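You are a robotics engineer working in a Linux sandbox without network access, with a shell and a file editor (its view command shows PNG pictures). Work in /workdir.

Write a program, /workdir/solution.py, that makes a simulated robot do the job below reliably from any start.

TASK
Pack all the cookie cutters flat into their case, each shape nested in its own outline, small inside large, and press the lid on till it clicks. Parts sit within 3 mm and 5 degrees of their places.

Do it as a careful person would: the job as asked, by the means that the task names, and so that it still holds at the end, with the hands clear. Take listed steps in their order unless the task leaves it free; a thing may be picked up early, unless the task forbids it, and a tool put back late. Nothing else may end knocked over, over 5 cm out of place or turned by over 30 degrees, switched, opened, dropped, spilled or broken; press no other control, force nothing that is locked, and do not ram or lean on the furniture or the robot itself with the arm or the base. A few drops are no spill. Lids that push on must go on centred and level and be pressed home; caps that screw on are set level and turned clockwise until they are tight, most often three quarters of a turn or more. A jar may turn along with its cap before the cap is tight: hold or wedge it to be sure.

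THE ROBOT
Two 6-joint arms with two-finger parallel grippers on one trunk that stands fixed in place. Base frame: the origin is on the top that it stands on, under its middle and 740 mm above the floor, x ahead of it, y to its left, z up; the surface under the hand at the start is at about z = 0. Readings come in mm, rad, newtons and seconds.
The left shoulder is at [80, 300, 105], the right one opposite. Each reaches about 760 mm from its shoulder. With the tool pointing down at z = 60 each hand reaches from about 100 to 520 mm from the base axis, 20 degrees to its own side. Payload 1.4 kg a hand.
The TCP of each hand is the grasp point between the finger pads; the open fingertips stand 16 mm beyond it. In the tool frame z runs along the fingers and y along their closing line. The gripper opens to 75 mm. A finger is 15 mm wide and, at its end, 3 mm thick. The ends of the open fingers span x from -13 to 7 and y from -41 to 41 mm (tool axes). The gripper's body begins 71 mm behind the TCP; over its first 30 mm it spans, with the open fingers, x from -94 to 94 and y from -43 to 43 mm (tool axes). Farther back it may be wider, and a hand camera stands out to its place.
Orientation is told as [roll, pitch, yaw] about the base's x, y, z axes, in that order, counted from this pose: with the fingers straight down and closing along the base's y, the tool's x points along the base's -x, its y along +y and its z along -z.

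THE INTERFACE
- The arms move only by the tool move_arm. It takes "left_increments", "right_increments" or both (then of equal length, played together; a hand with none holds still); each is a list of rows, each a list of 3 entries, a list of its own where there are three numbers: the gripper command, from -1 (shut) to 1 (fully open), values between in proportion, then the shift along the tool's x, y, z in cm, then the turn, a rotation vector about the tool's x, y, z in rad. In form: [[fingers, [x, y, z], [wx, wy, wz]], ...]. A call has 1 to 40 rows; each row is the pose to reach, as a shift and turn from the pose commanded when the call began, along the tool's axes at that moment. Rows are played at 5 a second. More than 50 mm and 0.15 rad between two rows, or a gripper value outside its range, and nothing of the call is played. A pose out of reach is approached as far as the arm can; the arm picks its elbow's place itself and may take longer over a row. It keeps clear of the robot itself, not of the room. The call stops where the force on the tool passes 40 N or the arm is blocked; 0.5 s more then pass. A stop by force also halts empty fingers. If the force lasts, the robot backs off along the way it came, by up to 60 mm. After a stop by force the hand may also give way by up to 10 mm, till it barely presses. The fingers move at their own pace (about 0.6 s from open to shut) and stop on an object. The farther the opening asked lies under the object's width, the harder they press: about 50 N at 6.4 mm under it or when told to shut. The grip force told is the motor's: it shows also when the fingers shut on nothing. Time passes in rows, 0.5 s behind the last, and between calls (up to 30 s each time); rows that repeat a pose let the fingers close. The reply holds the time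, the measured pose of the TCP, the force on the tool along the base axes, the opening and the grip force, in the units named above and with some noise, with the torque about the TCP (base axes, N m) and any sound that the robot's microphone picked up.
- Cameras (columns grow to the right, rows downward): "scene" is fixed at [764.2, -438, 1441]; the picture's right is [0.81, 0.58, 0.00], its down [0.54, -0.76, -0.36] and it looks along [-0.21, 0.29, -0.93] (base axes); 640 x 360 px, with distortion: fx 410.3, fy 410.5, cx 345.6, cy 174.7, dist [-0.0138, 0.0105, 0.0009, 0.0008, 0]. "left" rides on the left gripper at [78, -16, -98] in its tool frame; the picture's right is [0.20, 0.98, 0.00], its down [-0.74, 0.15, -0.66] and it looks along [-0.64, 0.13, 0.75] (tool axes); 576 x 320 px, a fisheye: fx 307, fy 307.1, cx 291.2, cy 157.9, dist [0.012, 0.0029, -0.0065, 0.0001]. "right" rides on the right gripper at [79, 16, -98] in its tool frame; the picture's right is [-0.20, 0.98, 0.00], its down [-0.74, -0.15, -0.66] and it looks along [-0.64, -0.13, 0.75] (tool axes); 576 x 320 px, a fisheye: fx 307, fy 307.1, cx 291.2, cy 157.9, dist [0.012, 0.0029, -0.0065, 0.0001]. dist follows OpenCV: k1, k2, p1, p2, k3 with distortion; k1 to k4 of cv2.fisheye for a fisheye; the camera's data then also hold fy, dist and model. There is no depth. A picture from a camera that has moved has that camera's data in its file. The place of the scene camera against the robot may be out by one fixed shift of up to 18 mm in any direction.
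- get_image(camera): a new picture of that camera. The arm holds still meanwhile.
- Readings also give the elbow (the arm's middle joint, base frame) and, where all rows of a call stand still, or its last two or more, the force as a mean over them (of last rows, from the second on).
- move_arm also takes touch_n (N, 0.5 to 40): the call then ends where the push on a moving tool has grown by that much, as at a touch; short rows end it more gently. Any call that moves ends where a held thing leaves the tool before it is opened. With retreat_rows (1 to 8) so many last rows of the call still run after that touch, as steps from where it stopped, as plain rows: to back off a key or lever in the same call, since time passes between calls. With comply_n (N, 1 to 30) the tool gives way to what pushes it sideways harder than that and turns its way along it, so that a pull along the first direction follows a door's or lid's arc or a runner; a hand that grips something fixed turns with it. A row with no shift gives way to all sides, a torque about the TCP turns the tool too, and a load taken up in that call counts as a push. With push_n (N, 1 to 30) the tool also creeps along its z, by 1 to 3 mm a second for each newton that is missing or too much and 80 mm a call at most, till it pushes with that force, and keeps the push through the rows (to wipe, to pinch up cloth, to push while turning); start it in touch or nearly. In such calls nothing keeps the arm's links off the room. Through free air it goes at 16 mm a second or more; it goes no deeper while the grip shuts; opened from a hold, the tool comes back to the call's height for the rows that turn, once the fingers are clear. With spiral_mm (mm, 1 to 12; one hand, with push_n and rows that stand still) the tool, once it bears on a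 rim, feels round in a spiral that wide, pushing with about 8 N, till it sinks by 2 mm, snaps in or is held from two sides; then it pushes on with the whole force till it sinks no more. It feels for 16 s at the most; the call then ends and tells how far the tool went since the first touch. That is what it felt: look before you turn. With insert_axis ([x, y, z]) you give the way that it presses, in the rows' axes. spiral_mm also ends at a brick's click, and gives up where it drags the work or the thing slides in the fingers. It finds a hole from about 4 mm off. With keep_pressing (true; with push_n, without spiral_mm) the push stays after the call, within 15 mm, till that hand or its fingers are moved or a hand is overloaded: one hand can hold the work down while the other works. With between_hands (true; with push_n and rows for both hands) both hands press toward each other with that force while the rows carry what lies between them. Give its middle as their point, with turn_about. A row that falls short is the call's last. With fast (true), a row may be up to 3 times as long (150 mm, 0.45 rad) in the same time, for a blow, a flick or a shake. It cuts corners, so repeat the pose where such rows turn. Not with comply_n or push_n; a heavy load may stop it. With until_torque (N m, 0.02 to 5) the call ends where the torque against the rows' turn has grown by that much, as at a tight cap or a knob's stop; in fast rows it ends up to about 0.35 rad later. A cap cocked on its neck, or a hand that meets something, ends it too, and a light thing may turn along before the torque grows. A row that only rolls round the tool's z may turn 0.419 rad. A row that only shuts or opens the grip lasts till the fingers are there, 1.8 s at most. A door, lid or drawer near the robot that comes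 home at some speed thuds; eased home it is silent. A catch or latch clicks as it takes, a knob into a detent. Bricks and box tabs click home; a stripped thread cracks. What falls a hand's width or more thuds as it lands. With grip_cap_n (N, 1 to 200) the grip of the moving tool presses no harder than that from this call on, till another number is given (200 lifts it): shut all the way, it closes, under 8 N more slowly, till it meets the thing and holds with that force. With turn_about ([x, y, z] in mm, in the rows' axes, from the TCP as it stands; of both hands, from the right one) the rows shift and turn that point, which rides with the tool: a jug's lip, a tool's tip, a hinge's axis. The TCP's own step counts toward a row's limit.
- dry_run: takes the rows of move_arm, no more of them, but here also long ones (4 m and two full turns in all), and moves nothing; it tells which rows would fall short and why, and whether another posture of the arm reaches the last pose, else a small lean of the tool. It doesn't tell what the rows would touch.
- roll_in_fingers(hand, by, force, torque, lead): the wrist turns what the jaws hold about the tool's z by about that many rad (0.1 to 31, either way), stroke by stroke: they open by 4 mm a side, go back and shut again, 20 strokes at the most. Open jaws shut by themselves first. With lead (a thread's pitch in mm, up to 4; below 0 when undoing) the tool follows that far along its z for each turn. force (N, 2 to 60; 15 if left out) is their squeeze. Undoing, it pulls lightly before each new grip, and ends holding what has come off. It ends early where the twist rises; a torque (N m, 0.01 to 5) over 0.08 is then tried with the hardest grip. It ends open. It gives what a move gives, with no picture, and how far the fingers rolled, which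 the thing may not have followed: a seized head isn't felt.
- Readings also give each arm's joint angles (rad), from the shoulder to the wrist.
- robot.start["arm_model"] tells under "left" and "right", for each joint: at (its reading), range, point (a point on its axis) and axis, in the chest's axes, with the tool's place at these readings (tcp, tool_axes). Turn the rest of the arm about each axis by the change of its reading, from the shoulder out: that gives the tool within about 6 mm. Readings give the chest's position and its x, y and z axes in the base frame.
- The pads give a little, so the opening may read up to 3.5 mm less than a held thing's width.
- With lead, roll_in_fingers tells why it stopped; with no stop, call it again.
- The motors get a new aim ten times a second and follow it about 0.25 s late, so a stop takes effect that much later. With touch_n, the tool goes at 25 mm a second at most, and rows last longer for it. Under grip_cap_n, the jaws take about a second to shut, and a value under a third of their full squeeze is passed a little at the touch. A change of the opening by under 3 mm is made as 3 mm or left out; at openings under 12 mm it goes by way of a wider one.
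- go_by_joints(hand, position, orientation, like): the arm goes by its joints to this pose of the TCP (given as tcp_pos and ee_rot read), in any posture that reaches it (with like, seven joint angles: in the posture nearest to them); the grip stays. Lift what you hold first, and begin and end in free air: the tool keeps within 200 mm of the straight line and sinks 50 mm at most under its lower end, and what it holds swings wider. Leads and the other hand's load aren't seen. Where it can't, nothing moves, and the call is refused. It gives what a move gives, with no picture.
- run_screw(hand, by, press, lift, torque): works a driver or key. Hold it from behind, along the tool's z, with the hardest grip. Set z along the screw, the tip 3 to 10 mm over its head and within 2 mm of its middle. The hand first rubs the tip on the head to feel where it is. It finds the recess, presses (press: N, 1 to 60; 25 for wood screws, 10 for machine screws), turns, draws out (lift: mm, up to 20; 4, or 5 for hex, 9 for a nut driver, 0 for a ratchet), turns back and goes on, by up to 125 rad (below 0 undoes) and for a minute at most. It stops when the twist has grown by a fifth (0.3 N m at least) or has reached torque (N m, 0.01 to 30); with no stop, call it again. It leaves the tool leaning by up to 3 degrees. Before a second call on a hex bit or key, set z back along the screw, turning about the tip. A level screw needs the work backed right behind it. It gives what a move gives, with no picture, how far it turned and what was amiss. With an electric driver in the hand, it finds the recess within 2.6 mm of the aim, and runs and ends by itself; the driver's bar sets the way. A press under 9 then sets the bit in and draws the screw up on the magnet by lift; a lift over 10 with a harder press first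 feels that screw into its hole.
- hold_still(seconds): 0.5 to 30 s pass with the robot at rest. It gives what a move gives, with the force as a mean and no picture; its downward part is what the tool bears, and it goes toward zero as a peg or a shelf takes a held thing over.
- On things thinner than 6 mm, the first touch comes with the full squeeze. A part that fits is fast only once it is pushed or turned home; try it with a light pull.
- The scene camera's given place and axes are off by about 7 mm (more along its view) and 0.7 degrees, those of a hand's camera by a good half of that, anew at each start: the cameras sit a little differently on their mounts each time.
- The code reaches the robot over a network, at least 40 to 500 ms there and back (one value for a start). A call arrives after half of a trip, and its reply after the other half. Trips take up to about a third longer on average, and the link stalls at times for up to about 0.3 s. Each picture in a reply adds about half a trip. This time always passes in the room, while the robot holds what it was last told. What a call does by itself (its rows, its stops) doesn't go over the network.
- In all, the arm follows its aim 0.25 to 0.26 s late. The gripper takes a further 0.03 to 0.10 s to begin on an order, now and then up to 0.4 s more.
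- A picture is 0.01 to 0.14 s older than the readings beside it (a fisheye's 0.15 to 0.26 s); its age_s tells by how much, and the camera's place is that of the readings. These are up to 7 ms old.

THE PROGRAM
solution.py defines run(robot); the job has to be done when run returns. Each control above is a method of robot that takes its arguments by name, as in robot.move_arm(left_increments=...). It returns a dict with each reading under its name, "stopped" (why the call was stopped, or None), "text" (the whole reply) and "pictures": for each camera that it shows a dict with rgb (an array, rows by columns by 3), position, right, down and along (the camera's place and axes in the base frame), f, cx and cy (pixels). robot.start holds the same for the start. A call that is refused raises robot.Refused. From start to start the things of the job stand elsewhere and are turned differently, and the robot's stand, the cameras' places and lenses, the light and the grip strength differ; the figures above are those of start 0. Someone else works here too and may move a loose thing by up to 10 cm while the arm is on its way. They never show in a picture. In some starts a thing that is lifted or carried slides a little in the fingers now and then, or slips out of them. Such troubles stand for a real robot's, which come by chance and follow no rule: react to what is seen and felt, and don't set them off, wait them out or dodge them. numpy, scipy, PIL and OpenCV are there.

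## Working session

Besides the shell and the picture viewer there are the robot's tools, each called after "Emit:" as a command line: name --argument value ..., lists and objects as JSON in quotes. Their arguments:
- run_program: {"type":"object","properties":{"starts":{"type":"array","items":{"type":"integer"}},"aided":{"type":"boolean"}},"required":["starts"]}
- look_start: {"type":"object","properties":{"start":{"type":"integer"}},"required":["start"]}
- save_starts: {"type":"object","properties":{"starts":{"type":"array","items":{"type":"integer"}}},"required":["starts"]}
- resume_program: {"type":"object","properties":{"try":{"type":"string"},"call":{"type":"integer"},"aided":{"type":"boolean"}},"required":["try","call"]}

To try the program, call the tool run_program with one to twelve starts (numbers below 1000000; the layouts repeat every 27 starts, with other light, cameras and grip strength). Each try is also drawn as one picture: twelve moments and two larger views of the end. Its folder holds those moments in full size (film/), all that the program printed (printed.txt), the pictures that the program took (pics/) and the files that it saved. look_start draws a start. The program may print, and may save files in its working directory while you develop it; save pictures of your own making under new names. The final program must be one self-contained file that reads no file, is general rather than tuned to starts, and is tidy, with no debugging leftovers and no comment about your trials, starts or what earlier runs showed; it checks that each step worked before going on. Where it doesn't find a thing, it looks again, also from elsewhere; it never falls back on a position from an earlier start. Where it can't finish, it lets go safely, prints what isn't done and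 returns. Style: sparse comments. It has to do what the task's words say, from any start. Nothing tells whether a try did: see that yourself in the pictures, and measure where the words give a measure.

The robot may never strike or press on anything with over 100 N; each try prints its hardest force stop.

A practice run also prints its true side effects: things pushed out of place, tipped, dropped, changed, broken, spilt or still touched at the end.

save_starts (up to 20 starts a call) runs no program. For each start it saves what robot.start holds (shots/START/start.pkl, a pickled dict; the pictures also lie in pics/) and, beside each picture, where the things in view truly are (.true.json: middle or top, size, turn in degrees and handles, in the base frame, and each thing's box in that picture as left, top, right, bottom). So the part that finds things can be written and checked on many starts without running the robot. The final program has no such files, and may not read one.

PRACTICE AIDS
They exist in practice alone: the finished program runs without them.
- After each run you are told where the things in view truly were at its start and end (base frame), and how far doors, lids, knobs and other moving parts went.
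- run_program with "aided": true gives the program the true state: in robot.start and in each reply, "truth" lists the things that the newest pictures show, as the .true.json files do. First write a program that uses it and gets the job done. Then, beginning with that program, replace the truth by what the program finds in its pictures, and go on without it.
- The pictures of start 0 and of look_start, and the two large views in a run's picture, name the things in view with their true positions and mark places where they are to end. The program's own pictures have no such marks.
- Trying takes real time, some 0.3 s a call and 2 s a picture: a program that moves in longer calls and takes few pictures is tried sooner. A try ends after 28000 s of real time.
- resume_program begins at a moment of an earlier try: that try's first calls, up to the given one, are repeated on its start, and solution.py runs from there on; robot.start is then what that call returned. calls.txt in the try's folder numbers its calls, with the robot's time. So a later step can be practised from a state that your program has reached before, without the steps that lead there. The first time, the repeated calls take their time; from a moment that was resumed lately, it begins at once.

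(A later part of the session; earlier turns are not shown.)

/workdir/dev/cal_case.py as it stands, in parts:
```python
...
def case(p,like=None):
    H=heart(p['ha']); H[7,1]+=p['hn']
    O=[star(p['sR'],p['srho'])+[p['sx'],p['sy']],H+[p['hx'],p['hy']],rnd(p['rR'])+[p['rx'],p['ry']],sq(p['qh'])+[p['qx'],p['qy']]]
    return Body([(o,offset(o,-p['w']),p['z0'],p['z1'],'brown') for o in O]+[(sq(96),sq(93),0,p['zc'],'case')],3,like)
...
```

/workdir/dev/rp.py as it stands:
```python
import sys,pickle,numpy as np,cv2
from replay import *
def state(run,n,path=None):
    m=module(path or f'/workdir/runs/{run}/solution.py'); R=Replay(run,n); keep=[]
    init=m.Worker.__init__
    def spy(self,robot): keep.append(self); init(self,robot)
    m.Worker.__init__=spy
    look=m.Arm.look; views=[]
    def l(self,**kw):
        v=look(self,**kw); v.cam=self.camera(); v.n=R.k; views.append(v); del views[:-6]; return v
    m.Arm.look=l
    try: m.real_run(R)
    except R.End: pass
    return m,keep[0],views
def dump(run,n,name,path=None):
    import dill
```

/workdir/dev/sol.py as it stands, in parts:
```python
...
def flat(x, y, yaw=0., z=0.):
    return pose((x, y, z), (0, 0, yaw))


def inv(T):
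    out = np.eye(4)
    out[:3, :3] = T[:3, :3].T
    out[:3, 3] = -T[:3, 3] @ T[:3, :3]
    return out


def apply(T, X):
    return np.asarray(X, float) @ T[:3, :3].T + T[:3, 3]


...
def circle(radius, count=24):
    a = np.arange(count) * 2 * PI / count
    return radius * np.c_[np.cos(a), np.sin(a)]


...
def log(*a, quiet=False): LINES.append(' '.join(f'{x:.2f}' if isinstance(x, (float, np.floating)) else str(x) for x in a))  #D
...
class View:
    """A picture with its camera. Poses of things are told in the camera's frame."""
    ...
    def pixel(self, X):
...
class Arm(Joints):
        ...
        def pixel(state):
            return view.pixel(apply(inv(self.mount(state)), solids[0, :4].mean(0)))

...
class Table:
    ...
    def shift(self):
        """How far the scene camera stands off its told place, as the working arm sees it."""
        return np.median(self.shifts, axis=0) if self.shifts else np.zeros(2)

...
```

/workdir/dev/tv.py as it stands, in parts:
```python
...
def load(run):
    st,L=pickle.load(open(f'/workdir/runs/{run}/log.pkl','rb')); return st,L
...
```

View /tmp/a.png

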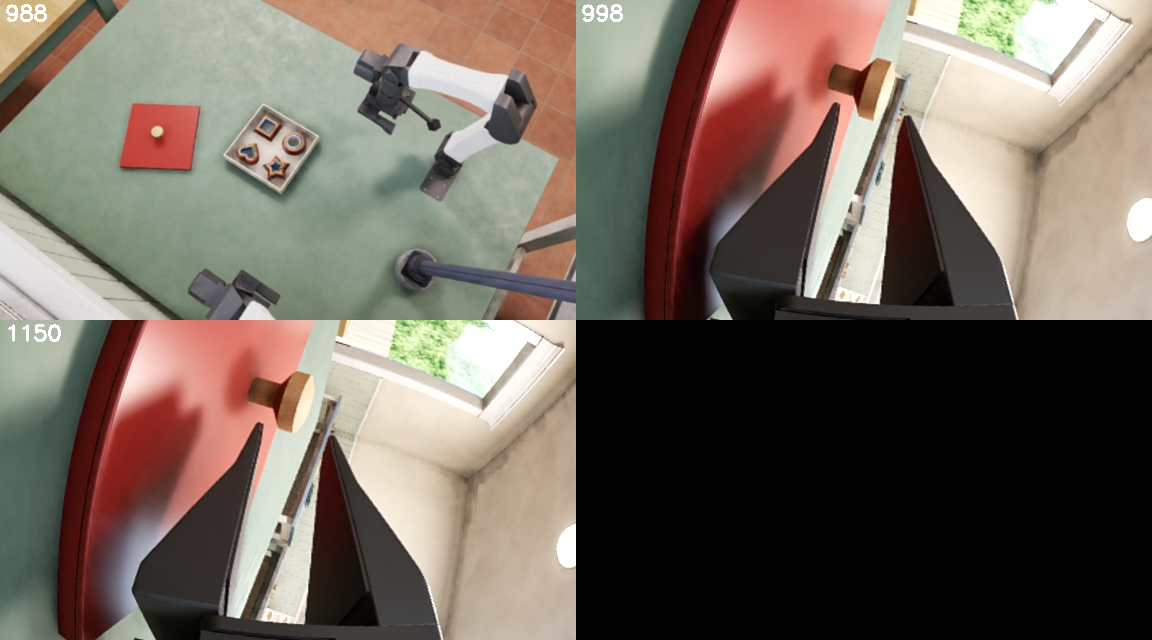

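```bash
cd /workdir && python3 - <<'EOF'
import pickle
st,L=pickle.load(open('/workdir/runs/041_start60/log.pkl','rb'))
for a,b in ((997,1010),(1074,1088),(1149,1160),(1227,1238)):
  for n in range(a,b):
    e=L[n-1]; r=e.get('r',{}); t=[t for t in r.get('truth',[]) if 'lid' in t['name']]
    rows=e['kw'].get('left_increments',[[0]])
    print(n,e['call'],len(rows),round(rows[-1][0],2),r.get('left_tcp_pos'),r.get('left_finger_gap'),r.get('left_force'),t and (t[0]['centre'],t[0].get('handles')))
  print()
EOF
grep -n "take lid\|^pick lid\|dragged" runs/041_*/log.txt runs/038_*/log.txt | cut -c1-170
```

```text
997 move_arm 7 -0.31 [760.1, 80.7, 33.2] 26.3 [1.4, -0.3, 2.4] ([793.0, 60.0, 21.0], [[793.0, 60.0, 35.0]])
998 get_image 1 0 None None None ([793.0, 60.0, 21.0], [[793.0, 60.0, 35.0]])
999 move_arm 4 -0.31 [755.7, 83.0, 41.7] 26.3 [3.5, -1.5, 0.2] ([793.0, 60.0, 21.0], [[793.0, 60.0, 35.0]])
1000 move_arm 3 -0.31 [752.2, 80.9, 34.1] 26.3 [6.6, -2.3, -0.7] ([793.0, 60.0, 21.0], [[793.0, 60.0, 35.0]])
1001 move_arm 8 -0.31 [761.0, 76.9, 37.0] 26.3 [-9.9, 3.2, 2.7] ([793.0, 60.0, 21.0], [[793.0, 60.0, 35.0]])
1002 move_arm 10 -0.31 [769.8, 72.8, 42.3] 26.3 [-10.5, 4.5, 2.0] ([793.0, 60.0, 21.0], [[793.0, 60.0, 35.0]])
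1003 move_arm 9 -0.31 [774.8, 69.8, 32.4] 26.3 [-10.9, 4.6, 2.0] ([793.0, 60.0, 21.0], [[793.0, 60.0, 35.0]])
1004 move_arm 16 -0.31 [781.4, 65.0, 32.0] 26.3 [-11.7, 5.4, 2.2] ([793.0, 60.0, 21.0], [[793.0, 60.0, 35.0]])
1005 move_arm 1 -1.0 [782.4, 65.1, 33.6] 0.0 [-10.5, 3.9, 1.5] ([800.0, 58.0, 21.0], [[800.0, 58.0, 35.0]])
1006 move_arm 1 -0.31 [782.5, 65.1, 32.1] 25.9 [-10.8, 4.3, 1.7] ([800.0, 58.0, 21.0], [[800.0, 58.0, 35.0]])
1007 move_arm 24 -0.31 [772.9, 71.5, 25.3] 25.9 [9.8, -4.4, -2.4] ([799.0, 58.0, 21.0], [[799.0, 58.0, 35.0]])
1008 move_arm 19 -0.31 [753.5, 80.9, 35.3] 25.9 [8.1, -3.4, -3.3] ([799.0, 58.0, 21.0], [[799.0, 58.0, 35.0]])
1009 move_arm 4 -0.31 [754.3, 79.3, 70.5] 25.9 [4.2, -2.1, -1.6] ([799.0, 58.0, 21.0], [[799.0, 58.0, 35.0]])

1074 move_arm 8 -0.31 [759.6, 79.9, 39.1] 27.0 [-5.5, 1.2, 2.6] ([799.0, 58.0, 21.0], [[799.0, 58.0, 35.0]])
1075 get_image 1 0 None None None ([799.0, 58.0, 21.0], [[799.0, 58.0, 35.0]])
1076 move_arm 3 -0.31 [760.1, 82.3, 39.9] 27.0 [2.2, -0.6, 0.2] ([799.0, 58.0, 21.0], [[799.0, 58.0, 35.0]])
1077 move_arm 3 -0.31 [757.9, 80.6, 39.8] 27.0 [1.7, -0.8, -0.2] ([799.0, 58.0, 21.0], [[799.0, 58.0, 35.0]])
1078 move_arm 6 -0.31 [760.7, 77.0, 41.9] 27.0 [-9.8, 3.0, 0.8] ([799.0, 58.0, 21.0], [[799.0, 58.0, 35.0]])
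1079 move_arm 9 -0.31 [768.0, 76.6, 37.1] 27.0 [-11.0, 2.1, 1.5] ([799.0, 58.0, 21.0], [[799.0, 58.0, 35.0]])
1080 move_arm 11 -0.31 [776.8, 75.4, 34.7] 27.0 [-11.2, 3.9, 1.3] ([799.0, 58.0, 21.0], [[799.0, 58.0, 35.0]])
1081 move_arm 13 -0.31 [782.3, 69.1, 30.9] 27.0 [-11.5, 4.3, 2.6] ([799.0, 58.0, 21.0], [[799.0, 58.0, 35.0]])
1082 move_arm 1 -0.31 [782.3, 68.9, 30.9] 27.0 [-12.0, 4.5, 1.5] ([799.0, 58.0, 21.0], [[799.0, 58.0, 35.0]])
1083 move_arm 24 -0.31 [769.0, 76.5, 25.4] 27.0 [9.8, -3.7, -2.3] ([798.0, 58.0, 21.0], [[798.0, 58.0, 35.0]])
1084 move_arm 15 -0.31 [753.0, 84.0, 32.4] 27.0 [9.3, -3.9, -2.5] ([798.0, 58.0, 21.0], [[798.0, 58.0, 35.0]])
1085 move_arm 4 -0.31 [753.4, 81.9, 66.1] 27.0 [4.3, -1.1, -2.5] ([798.0, 58.0, 21.0], [[798.0, 58.0, 35.0]])
1086 dry_run 23 -0.31 None None None ([798.0, 58.0, 21.0], [[798.0, 58.0, 35.0]])
1087 move_arm 23 -0.31 [222.3, 296.2, 114.2] 27.0 [2.4, -0.5, 1.2] ([798.0, 58.0, 21.0], [[798.0, 58.0, 35.0]])

1149 move_arm 6 -0.31 [761.6, 78.7, 38.4] 26.6 [-1.8, 0.4, 2.8] ([798.0, 58.0, 21.0], [[798.0, 58.0, 35.0]])
1150 get_image 1 0 None None None ([798.0, 58.0, 21.0], [[798.0, 58.0, 35.0]])
1151 move_arm 3 -0.31 [758.1, 80.3, 30.8] 26.6 [6.1, -2.3, -1.5] ([798.0, 58.0, 21.0], [[798.0, 58.0, 35.0]])
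1152 move_arm 3 -0.31 [759.9, 79.6, 35.5] 26.6 [3.0, -1.1, 0.2] ([798.0, 58.0, 21.0], [[798.0, 58.0, 35.0]])
1153 move_arm 6 -0.31 [760.7, 74.8, 40.2] 26.6 [-7.9, 3.6, 1.8] ([798.0, 58.0, 21.0], [[798.0, 58.0, 35.0]])
1154 move_arm 10 -0.31 [768.3, 70.4, 39.4] 26.6 [-10.1, 3.3, 1.9] ([798.0, 58.0, 21.0], [[798.0, 58.0, 35.0]])
1155 move_arm 11 -0.31 [775.5, 70.0, 33.3] 26.6 [-11.6, 4.0, 2.4] ([798.0, 58.0, 21.0], [[798.0, 58.0, 35.0]])
1156 move_arm 18 -0.31 [781.2, 65.4, 34.1] 26.6 [-11.8, 4.9, 1.4] ([798.0, 58.0, 21.0], [[798.0, 58.0, 35.0]])
1157 move_arm 1 -1.0 [780.6, 65.3, 33.1] 0.0 [-8.9, 3.6, 1.8] ([798.0, 58.0, 21.0], [[798.0, 58.0, 35.0]])
1158 move_arm 1 -0.31 [780.9, 65.3, 32.3] 25.9 [-11.2, 3.8, 1.8] ([798.0, 58.0, 21.0], [[798.0, 58.0, 35.0]])
1159 move_arm 24 -0.31 [774.3, 69.5, 22.1] 25.9 [11.8, -4.4, -2.3] ([798.0, 58.0, 21.0], [[798.0, 58.0, 35.0]])

1227 move_arm 6 -0.31 [762.6, 79.1, 39.0] 26.6 [-9.1, 4.5, 1.5] ([798.0, 58.0, 21.0], [[798.0, 58.0, 35.0]])
1228 get_image 1 0 None None None ([798.0, 58.0, 21.0], [[798.0, 58.0, 35.0]])
1229 move_arm 3 -0.31 [762.7, 80.7, 39.8] 26.6 [1.8, -1.0, 0.1] ([798.0, 58.0, 21.0], [[798.0, 58.0, 35.0]])
1230 move_arm 9 -0.31 [766.0, 73.6, 40.2] 26.6 [-10.4, 4.0, 1.7] ([798.0, 58.0, 21.0], [[798.0, 58.0, 35.0]])
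1231 move_arm 10 -0.31 [772.7, 70.0, 38.5] 26.6 [-10.8, 4.3, 2.1] ([798.0, 58.0, 21.0], [[798.0, 58.0, 35.0]])
1232 move_arm 14 -0.31 [779.8, 68.5, 33.7] 26.6 [-11.0, 5.2, 2.2] ([798.0, 58.0, 21.0], [[798.0, 58.0, 35.0]])
1233 move_arm 24 -0.31 [784.3, 64.5, 30.7] 26.6 [-8.6, 2.7, 2.4] ([798.0, 58.0, 21.0], [[798.0, 58.0, 35.0]])
1234 move_arm 1 -0.31 [784.3, 64.4, 30.6] 26.6 [-9.3, 4.3, 1.5] ([798.0, 58.0, 21.0], [[798.0, 58.0, 35.0]])
1235 move_arm 1 -1.0 [784.8, 64.1, 33.1] 0.0 [-8.0, 3.5, 2.9] ([801.0, 57.0, 21.0], [[801.0, 57.0, 35.0]])
1236 move_arm 1 -0.31 [785.1, 63.9, 32.9] 25.9 [-9.3, 3.0, 1.7] ([801.0, 57.0, 21.0], [[801.0, 57.0, 35.0]])
1237 move_arm 24 -0.31 [781.8, 66.4, 29.4] 25.9 [5.2, -2.3, -0.6] ([801.0, 57.0, 21.0], [[801.0, 57.0, 35.0]])

runs/041_start36/log.txt:1216:pick lid [ 788.8 -193.3   -0.5] cost 2.90 q [  228.7   993.7  1350.2  -491.9   110.3 -1614.1] tilt 1.28 26
runs/041_start36/log.txt:1238:take lid 15 16.80 [ 0.6  0.6 -1.6]
runs/041_start36/log.txt:1240:dragged [ 517.  -453.7] 16.20 -2.58
runs/041_start36/log.txt:1248:pick lid [ 519.8 -456.8   -0.4] cost 1.41 q [-327.1  760.  1110.2  968.5   32.   -64.4] tilt 0.30 60
runs/041_start36/log.txt:1263:take lid 32.40 31.10 [-0.3  0.3 -0.4]
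runs/041_start40/log.txt:1245:pick lid [ 700.  -161.3   -0.2] cost 4.68 q [ 217.5 1098.8  657.1  592.7  -17.1  -12.1] tilt 0.80 60
runs/041_start40/log.txt:1271:pick lid [ 697.2 -160.7   -0.1] cost 6.28 q [ 221.5 1078.1  700.9  564.9  -13.8  -15. ] tilt 0.80 60
runs/041_start40/log.txt:1288:take lid 32.40 31.10 [-0.7 -0.  -1.7]
runs/041_start40/log.txt:1304:pick lid [ 480.3 -448.7   -0. ] cost 0.57 q [-417.8  814.2 1027.2 1307.5   -6.4 1099.8] tilt 0.00 60
runs/041_start40/log.txt:1319:take lid 32.40 31.10 [-0.3 -0.1 -0.4]
runs/041_start43/log.txt:1149:pick lid [ 768.8 -135.5   -0.4] cost 2.95 q [  315.3   967.6  1411.1  -477.7    69.8 -1456.1] tilt 1.28 26
runs/041_start43/log.txt:1172:take lid 15 17.20 [ 1.2  2.3 -0.8]
runs/041_start43/log.txt:1175:dragged [ 538.7 -486.9] 0.00 -3.23
runs/041_start43/log.txt:1183:pick lid [ 592.8 -474.7   -0.3] cost 2.29 q [-312.5  889.2  935.1  845.8   -8.6   94.2] tilt 0.52 60
runs/041_start43/log.txt:1196:take lid 32.40 31.00 [-0.6 -0.9 -0.6]
runs/041_start43/log.txt:1212:pick lid [ 535.6 -587.1    0.2] cost 2.29 q [-538.9  860.   985.   824.4   -0.2   88.7] tilt 0.52 60
runs/041_start43/log.txt:1228:take lid 32.40 31.10 [-0.7  0.2  0.7]
runs/041_start43/log.txt:1244:pick lid [ 531.1 -584.    -0.1] cost 2.29 q [-539.7  830.6 1035.1  799.6    1.3   84.4] tilt 0.52 60
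runs/041_start43/log.txt:1257:take lid 32.40 31.10 [-0.9 -0.5 -0.2]
runs/041_start43/log.txt:1273:pick lid [ 491.9 -586.3   -0.1] cost 1.89 q [-582.6  788.8 1082.6  894.2    2.    83. ] tilt 0.42 60
runs/041_start43/log.txt:1287:take lid 32.40 31.00 [-0.1  0.5  0.2]
runs/041_start43/log.txt:1303:pick lid [ 492.2 -586.    -0.1] cost 1.89 q [-582.1  788.5 1082.4  893.1    2.4   81.6] tilt 0.42 60
runs/041_start43/log.txt:1316:take lid 32.40 31.00 [ 0.   0.  -0.5]
runs/041_start43/log.txt:1332:pick lid [ 491.6 -585.5   -0.1] cost 1.89 q [-582.   784.3 1089.2  890.2    1.9   80.5] tilt 0.42 60
runs/041_start43/log.txt:1348:take lid 32.40 30.90 [ 0.7 -0.4  0.8]
runs/041_start43/log.txt:1359:pick lid [ 491.7 -584.3   -0.1] cost 2.07 q [-543.6  837.8  987.4 1014.   246.8  673.6] tilt 0.42 60
runs/041_start43/log.txt:1373:take lid 32.40 31.00 [0.1 0.1 0.1]
runs/041_start43/log.txt:1389:pick lid [266.6  19.1  -0.1] cost 0.20 q [ 998.3  631.  1335.5 1216.   -13.8   79.6] tilt 0.00 60
runs/041_start43/log.txt:1402:take lid 32.40 31.10 [ 0.6  0.3 -0.6]
runs/041_start45/log.txt:1030:pick lid [ 724.9 -217.6   -0.6] cost 2.91 q [  27.9  792.4 1759.8 -732.6  -49.7 1527.6] tilt 1.28 26
runs/041_start45/log.txt:1052:take lid 15 17.10 [-0.9 -0.7 -1.3]
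runs/041_start45/log.txt:1054:dragged [ 495.7 -522.1] 16.70 -0.17
runs/041_start45/log.txt:1062:pick lid [ 498.4 -519.    -0. ] cost 1.41 q [-464.5  785.9 1059.5  954.2   46.6  -12.1] tilt 0.30 60
runs/041_start45/log.txt:1077:take lid 32.40 31.00 [ 0.3 -0.5  1. ]
runs/041_start46/log.txt:1099:pick lid [699.9 -93.8  -0.5] cost 2.90 q [ 221.   800.2 1743.6 -716.4  -59.5 1547.8] tilt 1.28 26
runs/041_start46/log.txt:1120:take lid 15 17.10 [-0.9 -1.1 -1.1]
runs/041_start46/log.txt:1123:dragged [ 564.5 -196.7] 0.00 -1.99
runs/041_start46/log.txt:1131:pick lid [ 592.9 -181.6   -0.2] cost 2.16 q [221.5 936.7 798.8 929.7  37.9   4.6] tilt 0.42 60
runs/041_start46/log.txt:1148:take lid 32.40 31.10 [ 0.1 -0.5 -1.6]
runs/041_start46/log.txt:1164:pick lid [ 494.9 -410.9   -0.1] cost 0.56 q [-316.4  890.1  889.3 1327.    34.5  836.7] tilt 0.00 60
runs/041_start46/log.txt:1177:take lid 32.40 31.20 [ 0.6  0.  -0. ]
runs/041_start47/log.txt:1301:pick lid [674.1 -42.4  -0.7] cost 2.95 q [  494.7   778.2  1794.2  -698.1    95.6 -1529.6] tilt 1.28 26
runs/041_start47/log.txt:1322:take lid 15 17.20 [-0.1 -0.7 -1. ]
runs/041_start47/log.txt:1324:dragged [ 541.9 -364.3] 16.80 -2.33
runs/041_start47/log.txt:1332:pick lid [ 542.6 -365.3    0. ] cost 1.41 q [-132.   769.6 1094.6  993.7    6.2   18. ] tilt 0.30 60
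runs/041_start47/log.txt:1347:take lid 32.40 30.80 [0.2 0.2 0.9]
runs/041_start50/log.txt:1160:pick lid [ 769.4 -273.2   -0.5] cost 2.90 q [ -45.1  908.6 1536.8 -541.4  -54.4 1652.7] tilt 1.28 26
runs/041_start50/log.txt:1182:take lid 15 17.40 [ 0.2 -1.  -0.6]
runs/041_start50/log.txt:1185:dragged [ 509.9 -551.4] 0.00 -2.88
runs/041_start50/log.txt:1193:pick lid [ 552.4 -540.8    0.1] cost 2.23 q [-452.2  954.8  783.2 1024.3   26.   106. ] tilt 0.42 60
runs/041_start50/log.txt:1206:take lid 32.40 31.00 [ 1.7 -1.3 -0.7]
runs/041_start50/log.txt:1222:pick lid [266.3  18.1   0.1] cost 0.20 q [ 999.8  616.3 1351.7 1205.3   20.9  104.5] tilt 0.00 60
runs/041_start50/log.txt:1235:take lid 32.40 31.20 [ 0.9  1.1 -0.9]
runs/041_start52/log.txt:1162:pick lid [ 782.9 -224.3   -0.8] cost 2.90 q [  21.9  971.5 1418.9 -459.1 -146.  1550.8] tilt 1.28 26
runs/041_start52/log.txt:1185:take lid 15 17.10 [-1.8 -1.   0.4]
runs/041_start52/log.txt:1188:dragged [ 756.  -242.9] 0.00 -0.41
runs/041_start52/log.txt:1196:pick lid [ 779.9 -225.3    0.2] cost 2.90 q [  16.   963.7 1432.5 -469.1 -142.5 1544.7] tilt 1.28 26
runs/041_start52/log.txt:1217:take lid 15 16.70 [-1.5 -0.1 -1. ]
runs/041_start52/log.txt:1220:dragged [ 536.  -278.1] 1.10 -1.54
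runs/041_start52/log.txt:1228:pick lid [ 578.8 -274.4    0. ] cost 1.89 q [  46.4  796.7 1079.1  914.6  -59.7   -1.9] tilt 0.42 60
runs/041_start52/log.txt:1243:take lid 32.40 31.20 [-0.1  0.5 -0. ]
runs/041_start52/log.txt:1259:pick lid [ 482.7 -445.1    0.2] cost 0.70 q [-426.4  765.8 1116.6 1323.9  -56.8 1405.1] tilt 0.00 60
runs/041_start52/log.txt:1275:take lid 32.40 31.20 [ 0. -0. -0.]
runs/041_start59/log.txt:1125:pick lid [731.9 -98.6  -0.5] cost 2.90 q [ 205.4  888.7 1574.4 -573.3 -113.2 1586.5] tilt 1.28 26
runs/041_start59/log.txt:1146:take lid 15 17.00 [-2.4 -1.  -1.1]
runs/041_start59/log.txt:1148:dragged [ 523.5 -385.4] 16.60 -1.30
runs/041_start59/log.txt:1156:pick lid [ 525.1 -379.8   -0. ] cost 0.89 q [-166.9  902.2  858.8 1261.5  -20.8   42.7] tilt 0.15 60
runs/041_start59/log.txt:1172:take lid 32.40 31.00 [-0.2  0.4 -0.3]
runs/041_start60/log.txt:1531:pick lid [809.   60.8  -0.9] cost 5.11 q [-342.8 1203.2  984.4 -317.6   91.6 1612.7] tilt 1.32 26
runs/041_start60/log.txt:1606:pick lid [808.8  62.7  -0.7] cost 4.66 q [-342.3 1205.   983.3 -317.3   90.5 1610.6] tilt 1.32 26
runs/041_start60/log.txt:1629:take lid 15 0.00 [ 0.4 -1.   2.5]
runs/041_start60/log.txt:1695:pick lid [817.2  61.6  -0.6] cost 8.62 q [-341.3 1200.4  989.8 -318.2   94.  1612.9] tilt 1.32 26
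runs/041_start60/log.txt:1780:pick lid [815.6  63.7  -0.5] cost 7.73 q [-341.8 1205.8  932.5 -226.7   91.  1615.6] tilt 1.28 26
runs/041_start60/log.txt:1803:take lid 15 0.00 [-0.2  0.8  1.2]
runs/041_start60/log.txt:1869:pick lid [817.   64.9  -0.5] cost 8.01 q [-341.6 1208.5  925.9 -221.2   92.8 1616.2] tilt 1.28 26
runs/041_start60/log.txt:1891:take lid 15 0.00 [-0.3  0.1  2.8]
runs/041_start60/log.txt:1957:pick lid [820.2  65.4  -0.4] cost 9.68 q [-340.6 1203.7  935.7 -226.8   93.4 1616.4] tilt 1.28 26
runs/041_start60/log.txt:1980:take lid 15 0.70 [ 0.4 -0.5  4.4]
runs/041_start60/log.txt:2046:pick lid [820.7  66.2  -0.3] cost 9.69 q [-342.1 1205.5  932.6 -226.3   92.4 1614.2] tilt 1.28 26
runs/041_start60/log.txt:2067:take lid 15 0.00 [ 0.7 -0.7  2.1]
runs/041_start60/log.txt:2133:pick lid [821.6  68.4  -0.3] cost 9.91 q [-341.  1205.7  931.9 -225.5   92.1 1614.4] tilt 1.28 26
runs/041_start60/log.txt:2218:pick lid [821.6  68.7  -0.3] cost 9.75 q [-342.4 1206.6  930.2 -224.6   91.5 1613.9] tilt 1.28 26
runs/041_start60/log.txt:2240:take lid 15 0.00 [ 1.3 -2.7  5.9]
runs/041_start69/log.txt:2612:pick lid [-138.7 -185.4    1.1] cost 0.20 q [2618.5   49.7 2070.5  909.8  -40.8   -5.6] tilt 0.00 60
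runs/041_start69/log.txt:2625:take lid 32.40 31.20 [ 0.2  0.1 -0.7]
runs/041_start69/log.txt:2670:pick lid [ 164.9 -668.7    0.2] cost 0.20 q [-1289.    630.9  1293.7  1116.2   -24.4     0.6] tilt 0.00 60
runs/041_start69/log.txt:2684:take lid 32.40 31.20 [-1.3 -0.4  0.7]
runs/041_start75/log.txt:1355:pick lid [697.  -97.9   0.1] cost 2.97 q [  404.5   785.3  1772.2  -731.4   107.  -1532.6] tilt 1.28 26
runs/041_start75/log.txt:1384:pick lid [ 701.9 -100.4    0.8] cost 2.94 q [  402.7   785.3  1758.1  -715.7   100.  -1527. ] tilt 1.28 26
runs/041_start75/log.txt:1407:take lid 15 16.90 [-0.2  0.4 -0.4]
runs/041_start75/log.txt:1409:dragged [298.2 214.1] 16.70 3.97
runs/041_start75/log.txt:1417:pick lid [303.9 210.5   0.4] cost 3.57 q [1026.2  729.9 1288.8  413.6 -479.6 -523. ] tilt 0.80 60
runs/041_start75/log.txt:1431:take lid 32.40 31.00 [ 1.  -0.1  0.8]
runs/041_start75/log.txt:1447:pick lid [265.   16.6  -0. ] cost 0.20 q [1008.4  596.1 1374.4 1127.9    2.    17.9] tilt 0.00 60
runs/041_start75/log.txt:1461:take lid 32.40 31.00 [0.2 0.7 0.3]
runs/038_start56/log.txt:1169:pick lid [ 742.  -267.8   -0.2] cost 2.90 q [ -43.3  822.8 1696.3 -652.8  -95.6 1554.1] tilt 1.28 26
runs/038_start56/log.txt:1190:take lid 15 16.70 [-1.2 -0.4 -0.9]
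runs/038_start56/log.txt:1192:dragged [ 484.2 -525.4] 16.20 -1.61
runs/038_start56/log.txt:1200:pick lid [ 488.9 -525.3   -0.1] cost 1.41 q [-480.7  763.1 1107.4  986.3   -1.2   15.8] tilt 0.30 60
runs/038_start56/log.txt:1214:take lid 32.40 31.10 [-0.4 -0.2  0.4]
runs/038_start56/log.txt:1225:pick lid [ 489.3 -524.8   -0.1] cost 1.59 q [-467.3  792.9 1053.6 1060.   170.6  606.4] tilt 0.30 60
runs/038_start56/log.txt:1251:pick lid [ 489.6 -524.5   -0.1] cost 1.59 q [-492.1  794.2 1051.7 1059.6 -169.7 -576.2] tilt 0.30 60
runs/038_start56/log.txt:1264:take lid 32.40 31.10 [ 1.8 -0.5 -0.1]
runs/038_start57/log.txt:1097:pick lid [ 812.7 -126.7   -0.6] cost 3.15 q [  264.   1134.4  1121.   -428.9   -82.7 -1528.8] tilt 1.32 26
runs/038_start57/log.txt:1119:take lid 15 15.70 [-1.7  0.  -4.5]
runs/038_start57/log.txt:1121:dragged [ 463.2 -578.3] 15.00 -1.60
runs/038_start57/log.txt:1129:pick lid [ 467.4 -579.6   -0. ] cost 1.41 q [-594.9  803.4 1030.6 1011.8    6.4   67.5] tilt 0.30 60
runs/038_start57/log.txt:1143:take lid 32.40 31.00 [ 0.4  0.6 -0.4]
runs/038_start58/log.txt:1167:pick lid [ 743.2 -188.3   -0.5] cost 2.95 q [  71.5  853.2 1643.8 -620.3  -97.4 1507. ] tilt 1.28 26
runs/038_start58/log.txt:1188:take lid 15 17.00 [-1.1 -0.6 -1.5]
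runs/038_start58/log.txt:1190:dragged [326.2 108.2] 16.80 0.05
runs/038_start58/log.txt:1198:pick lid [325.6 108.4   0.1] cost 1.41 q [ 992.8  764.4 1094.7  994.8  -16.2  -33.2] tilt 0.30 60
runs/038_start58/log.txt:1211:take lid 32.40 31.10 [ 0.9 -0.5 -1.1]
runs/038_start62/log.txt:1212:pick lid [684.8 -58.8  -0.4] cost 2.90 q [  464.    792.3  1766.8  -693.9    88.  -1570.8] tilt 1.28 26
runs/038_start62/log.txt:1233:take lid 15 17.20 [ 0.3  0.7 -1.3]
runs/038_start62/log.txt:1236:dragged [234.6 157.8] 0.00 -1.54
runs/038_start62/log.txt:1244:pick lid [268.1 169.4   0.3] cost 1.78 q [1148.1  928.1  797.6 1129.8  -95.2 -317. ] tilt 0.30 60
runs/038_start62/log.txt:1258:take lid 32.40 31.20 [-1.  -0.1 -0.5]
runs/038_start64/log.txt:1416:pick lid [ 817.9 -278.1   -0.5] cost 2.90 q [ -50.1 1079.3 1193.3 -321.2  -80.4 1586.6] tilt 1.28 26
runs/038_start64/log.txt:1438:take lid 15 17.00 [ 0.7  0.4 -0.4]
runs/038_start64/log.txt:1440:dragged [ 446.5 -579.3] 16.70 -5.98
runs/038_start64/log.txt:1448:pick lid [ 448.6 -578.3   -0.2] cost 1.12 q [-620.5  930.2  809.8 1343.7   -1.9   39.9] tilt 0.15 60
runs/038_start64/log.txt:1461:take lid 32.40 31.10 [ 1.2 -0.5 -0.1]
runs/038_start65/log.txt:1123:pick lid [ 787.5 -162.6   -0.5] cost 2.90 q [ 105.7 1016.2 1313.4 -444.8  -33.2 1603.7] tilt 1.28 26
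runs/038_start65/log.txt:1144:take lid 15 17.30 [1.2 0.2 0.3]
runs/038_start65/log.txt:1146:dragged [ 443.5 -556.8] 16.60 -3.79
runs/038_start65/log.txt:1154:pick lid [ 447.6 -556.5   -0.3] cost 0.81 q [-582.8  857.7  938.9 1224.4   53.6   56.4] tilt 0.15 60
runs/038_start65/log.txt:1168:take lid 32.40 31.00 [-0.9 -0.2 -0.8]
runs/038_start71/log.txt:1514:pick lid [ 709.3 -581.1   -0.2] cost 2.90 q [ -318.1   899.4  1548.2  -555.7    67.  -1634. ] tilt 1.28 26
runs/038_start71/log.txt:1535:take lid 15 16.80 [-0.8  0.1 -2.3]
runs/038_start71/log.txt:1537:dragged [ 458.4 -563.4] 16.80 -4.59
runs/038_start71/log.txt:1545:pick lid [ 459.2 -564.5   -0.1] cost 1.17 q [-582.7  940.8  779.8 1308.4  -16.8  -92.2] tilt 0.15 60
runs/038_start71/log.txt:1559:take lid 32.40 31.20 [-0.2  0.2  0.5]
runs/038_start76/log.txt:1216:pick lid [ 354.1 -215.6   -0.2] cost 2.78 q [-1052.4   934.9   850.9   615.8   -34.6   -19.6] tilt 0.62 60
runs/038_start76/log.txt:1232:take lid 32.40 30.80 [-0.4 -0.7  1.2]
runs/038_start76/log.txt:1248:pick lid [471.2 485.5  -0.3] cost 0.56 q [ 340.2  839.6  959.9 1225.4  -37.5 1094. ] tilt 0.00 60
runs/038_start76/log.txt:1262:take lid 32.40 31.20 [ 0.3 -0.4  1. ]
```

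```bash
cd /workdir && grep -n "^survey\|TROUBLE\|^lid\|SHIFT\|^dry\|no viewp" runs/041_start75/log.txt | tail -n +22 | cut -c1-170 | awk 'NR<34'; echo; grep "^survey" runs/041_start60/log.txt | sed -n '1,12p;22,30p'
```

```text
1043:TROUBLE the fingers did not get down beside the large round cutter
1046:survey 0ro [-11.7  -3.4]
1064:TROUBLE the fingers did not get down beside the large round cutter
1067:survey 0ro [-11.7  -3.4]
1120:survey 0ro [-11.7  -3.4]
1281:survey 2 [-11.7  -3.4]
1314:lid 0.96 174 [ 9.6 12.6 -2.1  2.7 -1.5 20.1]
1315:TROUBLE the lid is out of reach
1317:survey 2 [-11.7  -3.4]
1322:lid 0.92 188 [ 2.1  1.7  0.3 -2.1 -0.3  4. ]
1323:TROUBLE the lid is out of reach
1325:survey 2 [-11.7  -3.4]
1330:lid 0.97 174 [-3.7 -3.5 -0.8  2.3 -7.3 -6.1]
1331:TROUBLE the lid is out of reach
1333:survey 2 [-11.7  -3.4]
1338:lid 0.90 152 [ 2.2  1.9 -0.4  0.7  1.7  4.3]
1339:TROUBLE the lid is out of reach
1341:survey 2 [-11.7  -3.4]
1346:lid 0.99 170 [-1.9 -0.6  0.9 -2.8 -7.8 -1.1]
1347:TROUBLE the lid is out of reach
1349:survey 2 [-11.7  -3.4]
1354:lid 0.77 131 [-0.1 -4.  -0.5  5.2  0.5 -5.2]
1360:lid 0.87 91 [ 2.1  6.3  0.1  0.3 -6.4  4. ]
1365:lid 0.72 62 [ 0.7 -0.  -0.3  0.4 -1.2 -1. ]
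1383:lid 0.82 142 [-1.3 -5.3  2.9 23.8  3.8 -5.3]
1389:lid 0.86 94 [ 0.7  6.  -1.6 -5.2 -4.4  0.7]
1394:lid 0.68 63 [ 0.1 -0.6 -0.4 -3.8  1.6 -1.4]
1416:lid 0.97 170 [ -1.8  -5.8   6.2  -5.9 -16.3   0.1]
1422:lid 0.93 129 [  1.9   1.6   0.7   1.2 -12.6   1.2]
1427:lid 0.79 125 [-0.3  0.9 -0.6  1.  -6.7  4. ]
1446:lid 0.98 170 [ 1.5 -2.2 -0.6 -4.7 -2.   8.7]
1452:lid 0.99 157 [-0.7  1.4  0.6  1.  -2.2  1.3]
1457:lid 0.98 152 [ 0.1 -0.  -0.5 -0.4 -2.3 -0.3]

survey  [0. 0.]
survey  [0. 0.]
survey  [0. 0.]
survey 0 0 0 0 1 1 1 1 2 2 2 2 3 [ -0.9 -13.7]
survey 0 0 0 0 1 1 1 1 2 2 2 2 3 [ -0.9 -13.7]
survey 0 0 0 0 1 1 1 1 2 2 2 2 [-5.3 -3. ]
survey 0 0 0 0 1 1 1 1 2 2 2 2he 0 0 [-9.6  7.7]
survey 0 0 0 0 1 1 1 1 2 2 2 0 0 0 [-9.6  7.7]
survey 0 0 0 0 1 1 1 1 2 2 0 0 0 2sq [-7.4  3.9]
survey 0 0 0 0 1 1 1 1 2 2 0 0 0 [-7.4  3.9]
survey 0 0 0 0 1 1 1 1 2 0 0 0 2 [-9.6  0.9]
survey 0 0 0 0 1 1 1 1 2 0 0 0 2st [-9.8  2. ]
survey 0 0 0 0 0 [-11.3   4.9]
survey 0 0 0 0 0sq [-11.1   4.4]
survey 0 0 0 0 0sq [-11.1   4.4]
survey 0 0 0 0 [-11.1   4.4]
survey 0 0 0 [-11.1   4.4]
survey 0 0 0ro [-11.3   3.8]
survey 0 0 [-11.3   3.8]
survey 0 0 [-11.3   3.8]
survey 0 0 [4.  8.5]
```

```bash
cd /workdir/dev && cat > t90.py <<'EOF'
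from rp import *
import sys
for run,n in (('041_start75',775),('041_start60',520)):
    st,L=pickle.load(open(f'/workdir/runs/{run}/log.pkl','rb'))
    ns=[k+1 for k,e in enumerate(L) if e['call']=='get_image' and e['kw']['camera']=='scene' and k<n]
    m,job,views=state(run,ns[-1]+1); t=job.table
    print(run,ns[-1],[(str(c),c.place[:2,3].round()) for c in t.loose],t.lid[:2,3],t.case[:2,3])
    p=L[ns[-1]-1]['r']['pictures']['scene']; p=dict(p,rgb=cv2.imdecode(p['rgb'],1)); v=m.View(p); im=p['rgb'][...,::-1].copy()
    for c in t.loose:
        uv=v.pixel(m.apply(m.inv(m.flat(*t.shift())@v.told),c.place[:3,3]+[0,0,11])); cv2.circle(im,tuple(int(a) for a in uv),14,(255,0,255),1)
    cv2.imwrite(f'/tmp/{run}.png',im)
cv2.imwrite('/tmp/a.png',np.hstack([cv2.imread(f'/tmp/{r}.png') for r in ('041_start75','041_start60')]))
EOF
time python3 t90.py
```

```text
Trying again: the fingers did not get down beside the large round cutter.
Trying again: the fingers did not get down beside the large round cutter.
Trying again: the lid is out of reach.
Trying again: the lid is out of reach.
Trying again: the lid is out of reach.
Trying again: the lid is out of reach.
Trying again: the lid is out of reach.
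041_start75 774 [('small blue cutter', array([495., -90.]))] [692.9 -95.7] [ 431.  -195.3]
Trying again: the small star cutter is not where it was.
Trying again: row 3 steps farther than a row can; nothing moved.
041_start60 481 [('large red cutter', array([  69., -141.])), ('large red cutter', array([486., 219.])), ('large red cutter', array([ 621., -234.])), ('large red cutter', array([ 810., -159.])), ('large red cutter', array([690., 117.])), ('large red cutter', array([801., 180.])), ('large red cutter', array([738., 144.]))] [806.1  46.3] [495.9 -85. ]
real	1m39.426s
user	1m39.533s
sys	0m0.592s
```

View /tmp/a.png

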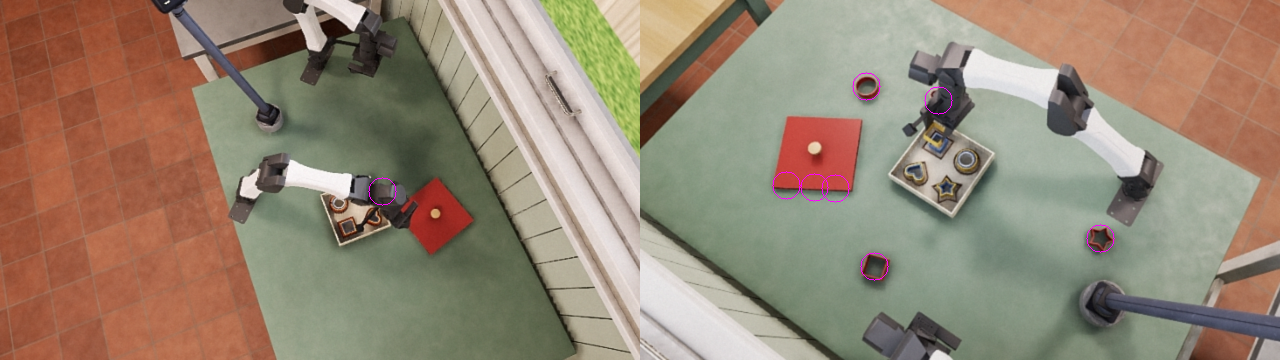

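```bash
cd /workdir && for s in 43 52 69; do echo == $s; grep -v "^tip \|^#\|^nudge" runs/041_start$s/log.txt | grep -B5 -A2 "^STOP" | cut -c1-330 | sed 's/  */ /g'; done; echo; grep -v "^tip \|^#" runs/041_start60/log.txt | grep -B6 "row 3 steps" | cut -c1-200| sed 's/  */ /g'
```

```text
== 43
follow [ 2.8 1. -2.6 -6.4 -3.5 0.3] [-1 1 -1 1 -1 0]
glide [-0.1 -2.6 -0.4] 1.10
at grasp [ 1.6 2.4 0.6 0.2 -8. 6.1]
at grasp [ 1.6 2.4 0.6 0.2 -8. 6.1]
take lid 15 17.20 [ 1.2 2.3 -0.8]
STOP : [209.8, -337.0, 332.1] right joints allow a turn about the tool's z of: [3.491, -0.524] chest position: [-0.0, 0.1, 104.9] chest axes: [[1.0, 0.0, 0.0], [0.0, 1.0, 0.0], [0.0, 0.0, 1.0]] stopped in row 7 (right hand): the held thing left the tool; the commanded pose is now the measured one
follow [ 36.9 72.3 -155.3 96. -16.5 -0.9] [-1 -1 1 -1 1 1]
dragged [ 538.7 -486.9] 0.00 -3.23
--
follow [ 0. -2.6 -3.8 3. 0.4 -1.8] [ 0 1 -1 -1 0 0]
lid 0.97 163 [ 0.4 -0.2 -0. -1.3 0.1 0.9]
at grasp [-0. -0.3 2.3 -2.4 -2.2 0.7]
at grasp [ 0.8 -0.4 0.9 -3.5 -7.6 -3.6]
take lid 32.40 30.90 [ 0.7 -0.4 0.8]
STOP : [212.0, -400.0, 313.0] right joints allow a turn about the tool's z of: [1.92, -2.094] chest position: [-0.0, 0.1, 104.9] chest axes: [[1.0, 0.0, 0.0], [0.0, 1.0, 0.0], [0.0, 0.0, 1.0]] stopped in row 6 (right hand): the held thing left the tool; the commanded pose is now the measured one
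follow [ 0. -7.4 3.2 2.7 1.6 1.3] [ 0 -1 0 1 0 0]
TROUBLE the arm was stopped
== 52
steady 0.06 0.71
held 0.71 77 [ -0.2 2.5 1.6 -11.4 7.4 -46.2]
aside [162.8 65.8] 1 0.00 0.00
follow [ 1. 2.8 2.9 9.4 -0.2 -0.6] [ 1 1 1 -1 1 1]
held 0.83 90 [-0.2 0.2 0.3 20.8 -5. 20.4]
STOP : [67.0, -273.0, 369.1] right joints allow a turn about the tool's z of: [0.873, -1.047] chest position: [-0.1, 0.0, 105.1] chest axes: [[1.0, 0.0, 0.0], [0.0, 1.0, 0.0], [0.0, 0.0, 1.0]] stopped in row 6 (right hand): the held thing left the tool; the commanded pose is now the measured one
follow [-2.2 -0.6 1.4 -1.7 -7.4 3.3] [ 1 1 1 -1 1 1]
TROUBLE the arm was stopped
--
follow [-0.7 0.4 1. -8.5 -2.3 -0.6] [ 0 1 -1 1 1 1]
glide [-0.2 1.8 0.2] 1.16
at grasp [-1.7 -0.7 -0.1 -7. -0.9 1.6]
at grasp [-1.7 -0.7 -0.1 -7. -0.9 1.6]
take lid 15 17.10 [-1.8 -1. 0.4]
STOP : [302.9, -302.3, 246.1] right joints allow a turn about the tool's z of: [0.349, -3.665] chest position: [-0.1, 0.0, 105.1] chest axes: [[1.0, 0.0, 0.0], [0.0, 1.0, 0.0], [0.0, 0.0, 1.0]] stopped in row 7 (right hand): the held thing left the tool; the commanded pose is now the measured one
follow [ 107.4 549.1 -1148.9 598.8 61.4 20.2] [-1 -1 1 -1 -1 -1]
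dragged [ 756. -242.9] 0.00 -0.41
--
follow [-1.2 -3.8 5.1 -4.8 0. -0. ] [ 0 1 -1 1 1 0]
glide [0.2 1.5 0.1] 1.20
at grasp [-1.5 -0.1 -0. -3.5 -0.4 -1.2]
at grasp [-1.5 -0.1 -0. -3.5 -0.4 -1.2]
take lid 15 16.70 [-1.5 -0.1 -1. ]
STOP : [198.0, -314.9, 341.2] right joints allow a turn about the tool's z of: [0.524, -3.665] chest position: [-0.1, 0.0, 105.1] chest axes: [[1.0, 0.0, 0.0], [0.0, 1.0, 0.0], [0.0, 0.0, 1.0]] stopped in row 22 (right hand): the held thing left the tool; the commanded pose is now the measured one
follow [ 8. 18.6 -29.5 12. 4.2 -2.9] [-1 -1 1 -1 -1 -1]
dragged [ 536. -278.1] 1.10 -1.54
== 69
follow [ 0.9 -4.4 0.2 -1.5 -0.6 -0.3] [-1 1 -1 -1 1 1]
spot 3 [-420. 144.] 0.00 None 0 0
survey 0 0 0 0 1 1 1 1 2 2 2 2 [-9.7 11. ]
dry right hand would fall short: row 26, 27, 28 (row 26: the arm would meet the other arm; short by 6.0 mm and 0.035 rad; no clear posture reaches the last pose from here)
dry right hand would fall short: row 17, 18, 19, 20, 21, 22, 23, 24, 25, 26, 27, 28 (row 17: the arm would meet the robot's body; short by 9.0 mm and 0.087 rad; another posture of the arm reaches the last
STOP : [56.0, -337.0, 363.1] right hand out of reach, approached as far as the arm can: row 11 (row 11: the arm would meet the robot's body; short by 13.0 mm and 0.105 rad) right joints allow a turn about the tool's z of: [1.92, 0.0] chest position: [-0.1, 0.0, 105.2] chest axes: [[1.0, 0.0, 0.0], [0.0, 1.0, 0.0], [0.0, 0.0, 1.0
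follow [-182.5 -526.4 191.4 981.6 78.3 1962.2] [ 1 1 -1 -1 -1 -1]
TROUBLE the arm was stopped

held 0.96 153 [ 0.5 -0.1 0.6 -8. -0.6 -2.2]
follow [-3.4 12.8 -4.3 -9.6 1.5 -5. ] [ 1 1 -1 -1 -1 1]
case 0.71 192 [ 0.8 0.8 -0.1 3.7 3.4 6.5]
held 0.88 140 [-0.1 -0.1 0.1 -9.4 8.5 -3.9]
 nest 2 True 0.92 0.92 78 [ -1.3 -0.5 -0. 4.2 0.6 -1560.7]
line up 21.00 12.10 [ 1.9 4.1 6.1 43.6 11.9 -20.5] 8.84
TROUBLE row 3 steps farther than a row can; nothing moved
```

```bash
cd /workdir && grep -v '^tip \|^nudge\|^follow\|^again\|^at grasp\|^steady\|^held\|^case\|^  nest\|^line up\|^#.*right\|^  inner\|^take\|^passed' runs/041_start69/log.txt | sed 's/  */ /g; s/^dry.*fall short: row [0-9, ]*/dry/' | cut -c1-140 | awk '/^pick lid/{n++} {if(n==0 && (/TROUBLE|PHANTOM|^spot 3|^#|SHEP|LOW|heart/)) print}' | head -70
```

```text
#5 scene
#24 scene
#25 scene
#29 scene
spot 3 [ 248.3 -301. ] 0.00 None 0 0
spot 3 [ 248.3 -301. ] 13.00 None 0 0
#34 scene
spot 3 [-72. -30.] 0.00 round 0.46 37
spot 3 [-72. -30.] 13.00 None 0 0
#40 scene
spot 3 [ -72. -204.] 0.00 None 0 0
spot 3 [ -72. -204.] 13.00 round 0.00 0
#46 scene
spot 3 [-246. -378.] 0.00 None 0 0
spot 3 [-246. -378.] 13.00 None 0 0
#51 scene
spot 3 [-246. -204.] 0.00 None 0 0
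spot 3 [-246. -204.] 13.00 None 0 0
#56 scene
spot 3 [-420. 144.] 0.00 None 0 0
#61 scene
TROUBLE the arm was stopped
#68 scene
spot 3 [ 248.3 -301. ] 0.00 None 0 0
spot 3 [ 248.3 -301. ] 13.00 None 0 0
#73 scene
spot 3 [-72. -30.] 0.00 round 0.28 27
spot 3 [-72. -30.] 13.00 None 0 0
#78 scene
spot 3 [ -72. -204.] 0.00 None 0 0
spot 3 [ -72. -204.] 13.00 round 0.16 16
#83 scene
spot 3 [-246. -378.] 0.00 None 0 0
spot 3 [-246. -378.] 13.00 None 0 0
#88 scene
spot 3 [-246. -204.] 0.00 None 0 0
spot 3 [-246. -204.] 13.00 None 0 0
#93 scene
spot 3 [-420. 144.] 0.00 round 0.31 25
#98 scene
spot 3 [-72. 318.] 0.00 None 0 0
#100 scene
spot 3 [ 276. -204.] 0.00 None 0 0
spot 3 [ 276. -204.] 13.00 None 0 0
#102 scene
spot 3 [ 276. -378.] 0.00 None 0 0
spot 3 [ 276. -378.] 13.00 None 0 0
#104 scene
spot 3 [-246. -30.] 0.00 None 0 0
spot 3 [-246. -30.] 13.00 None 0 0
#110 scene
spot 3 [102. 318.] 0.00 None 0 0
#116 scene
spot 3 [ -72. -378.] 0.00 None 0 0
spot 3 [ -72. -378.] 13.00 None 0 0
#122 scene
spot 3 [-246. 144.] 0.00 None 0 0
#131 scene
spot 3 [ 102. -378.] 0.00 None 0 0
spot 3 [ 102. -378.] 13.00 None 0 0
#138 scene
spot 3 [ 102. -204.] 0.00 None 0 0
spot 3 [ 102. -204.] 13.00 None 0 0
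#143 scene
spot 3 [-246. 318.] 0.00 None 0 0
#145 scene
spot 3 [102. -30.] 0.00 round 0.43 22
#150 scene
spot 3 [102. 144.] 0.00 round 0.57 37
#155 scene
```

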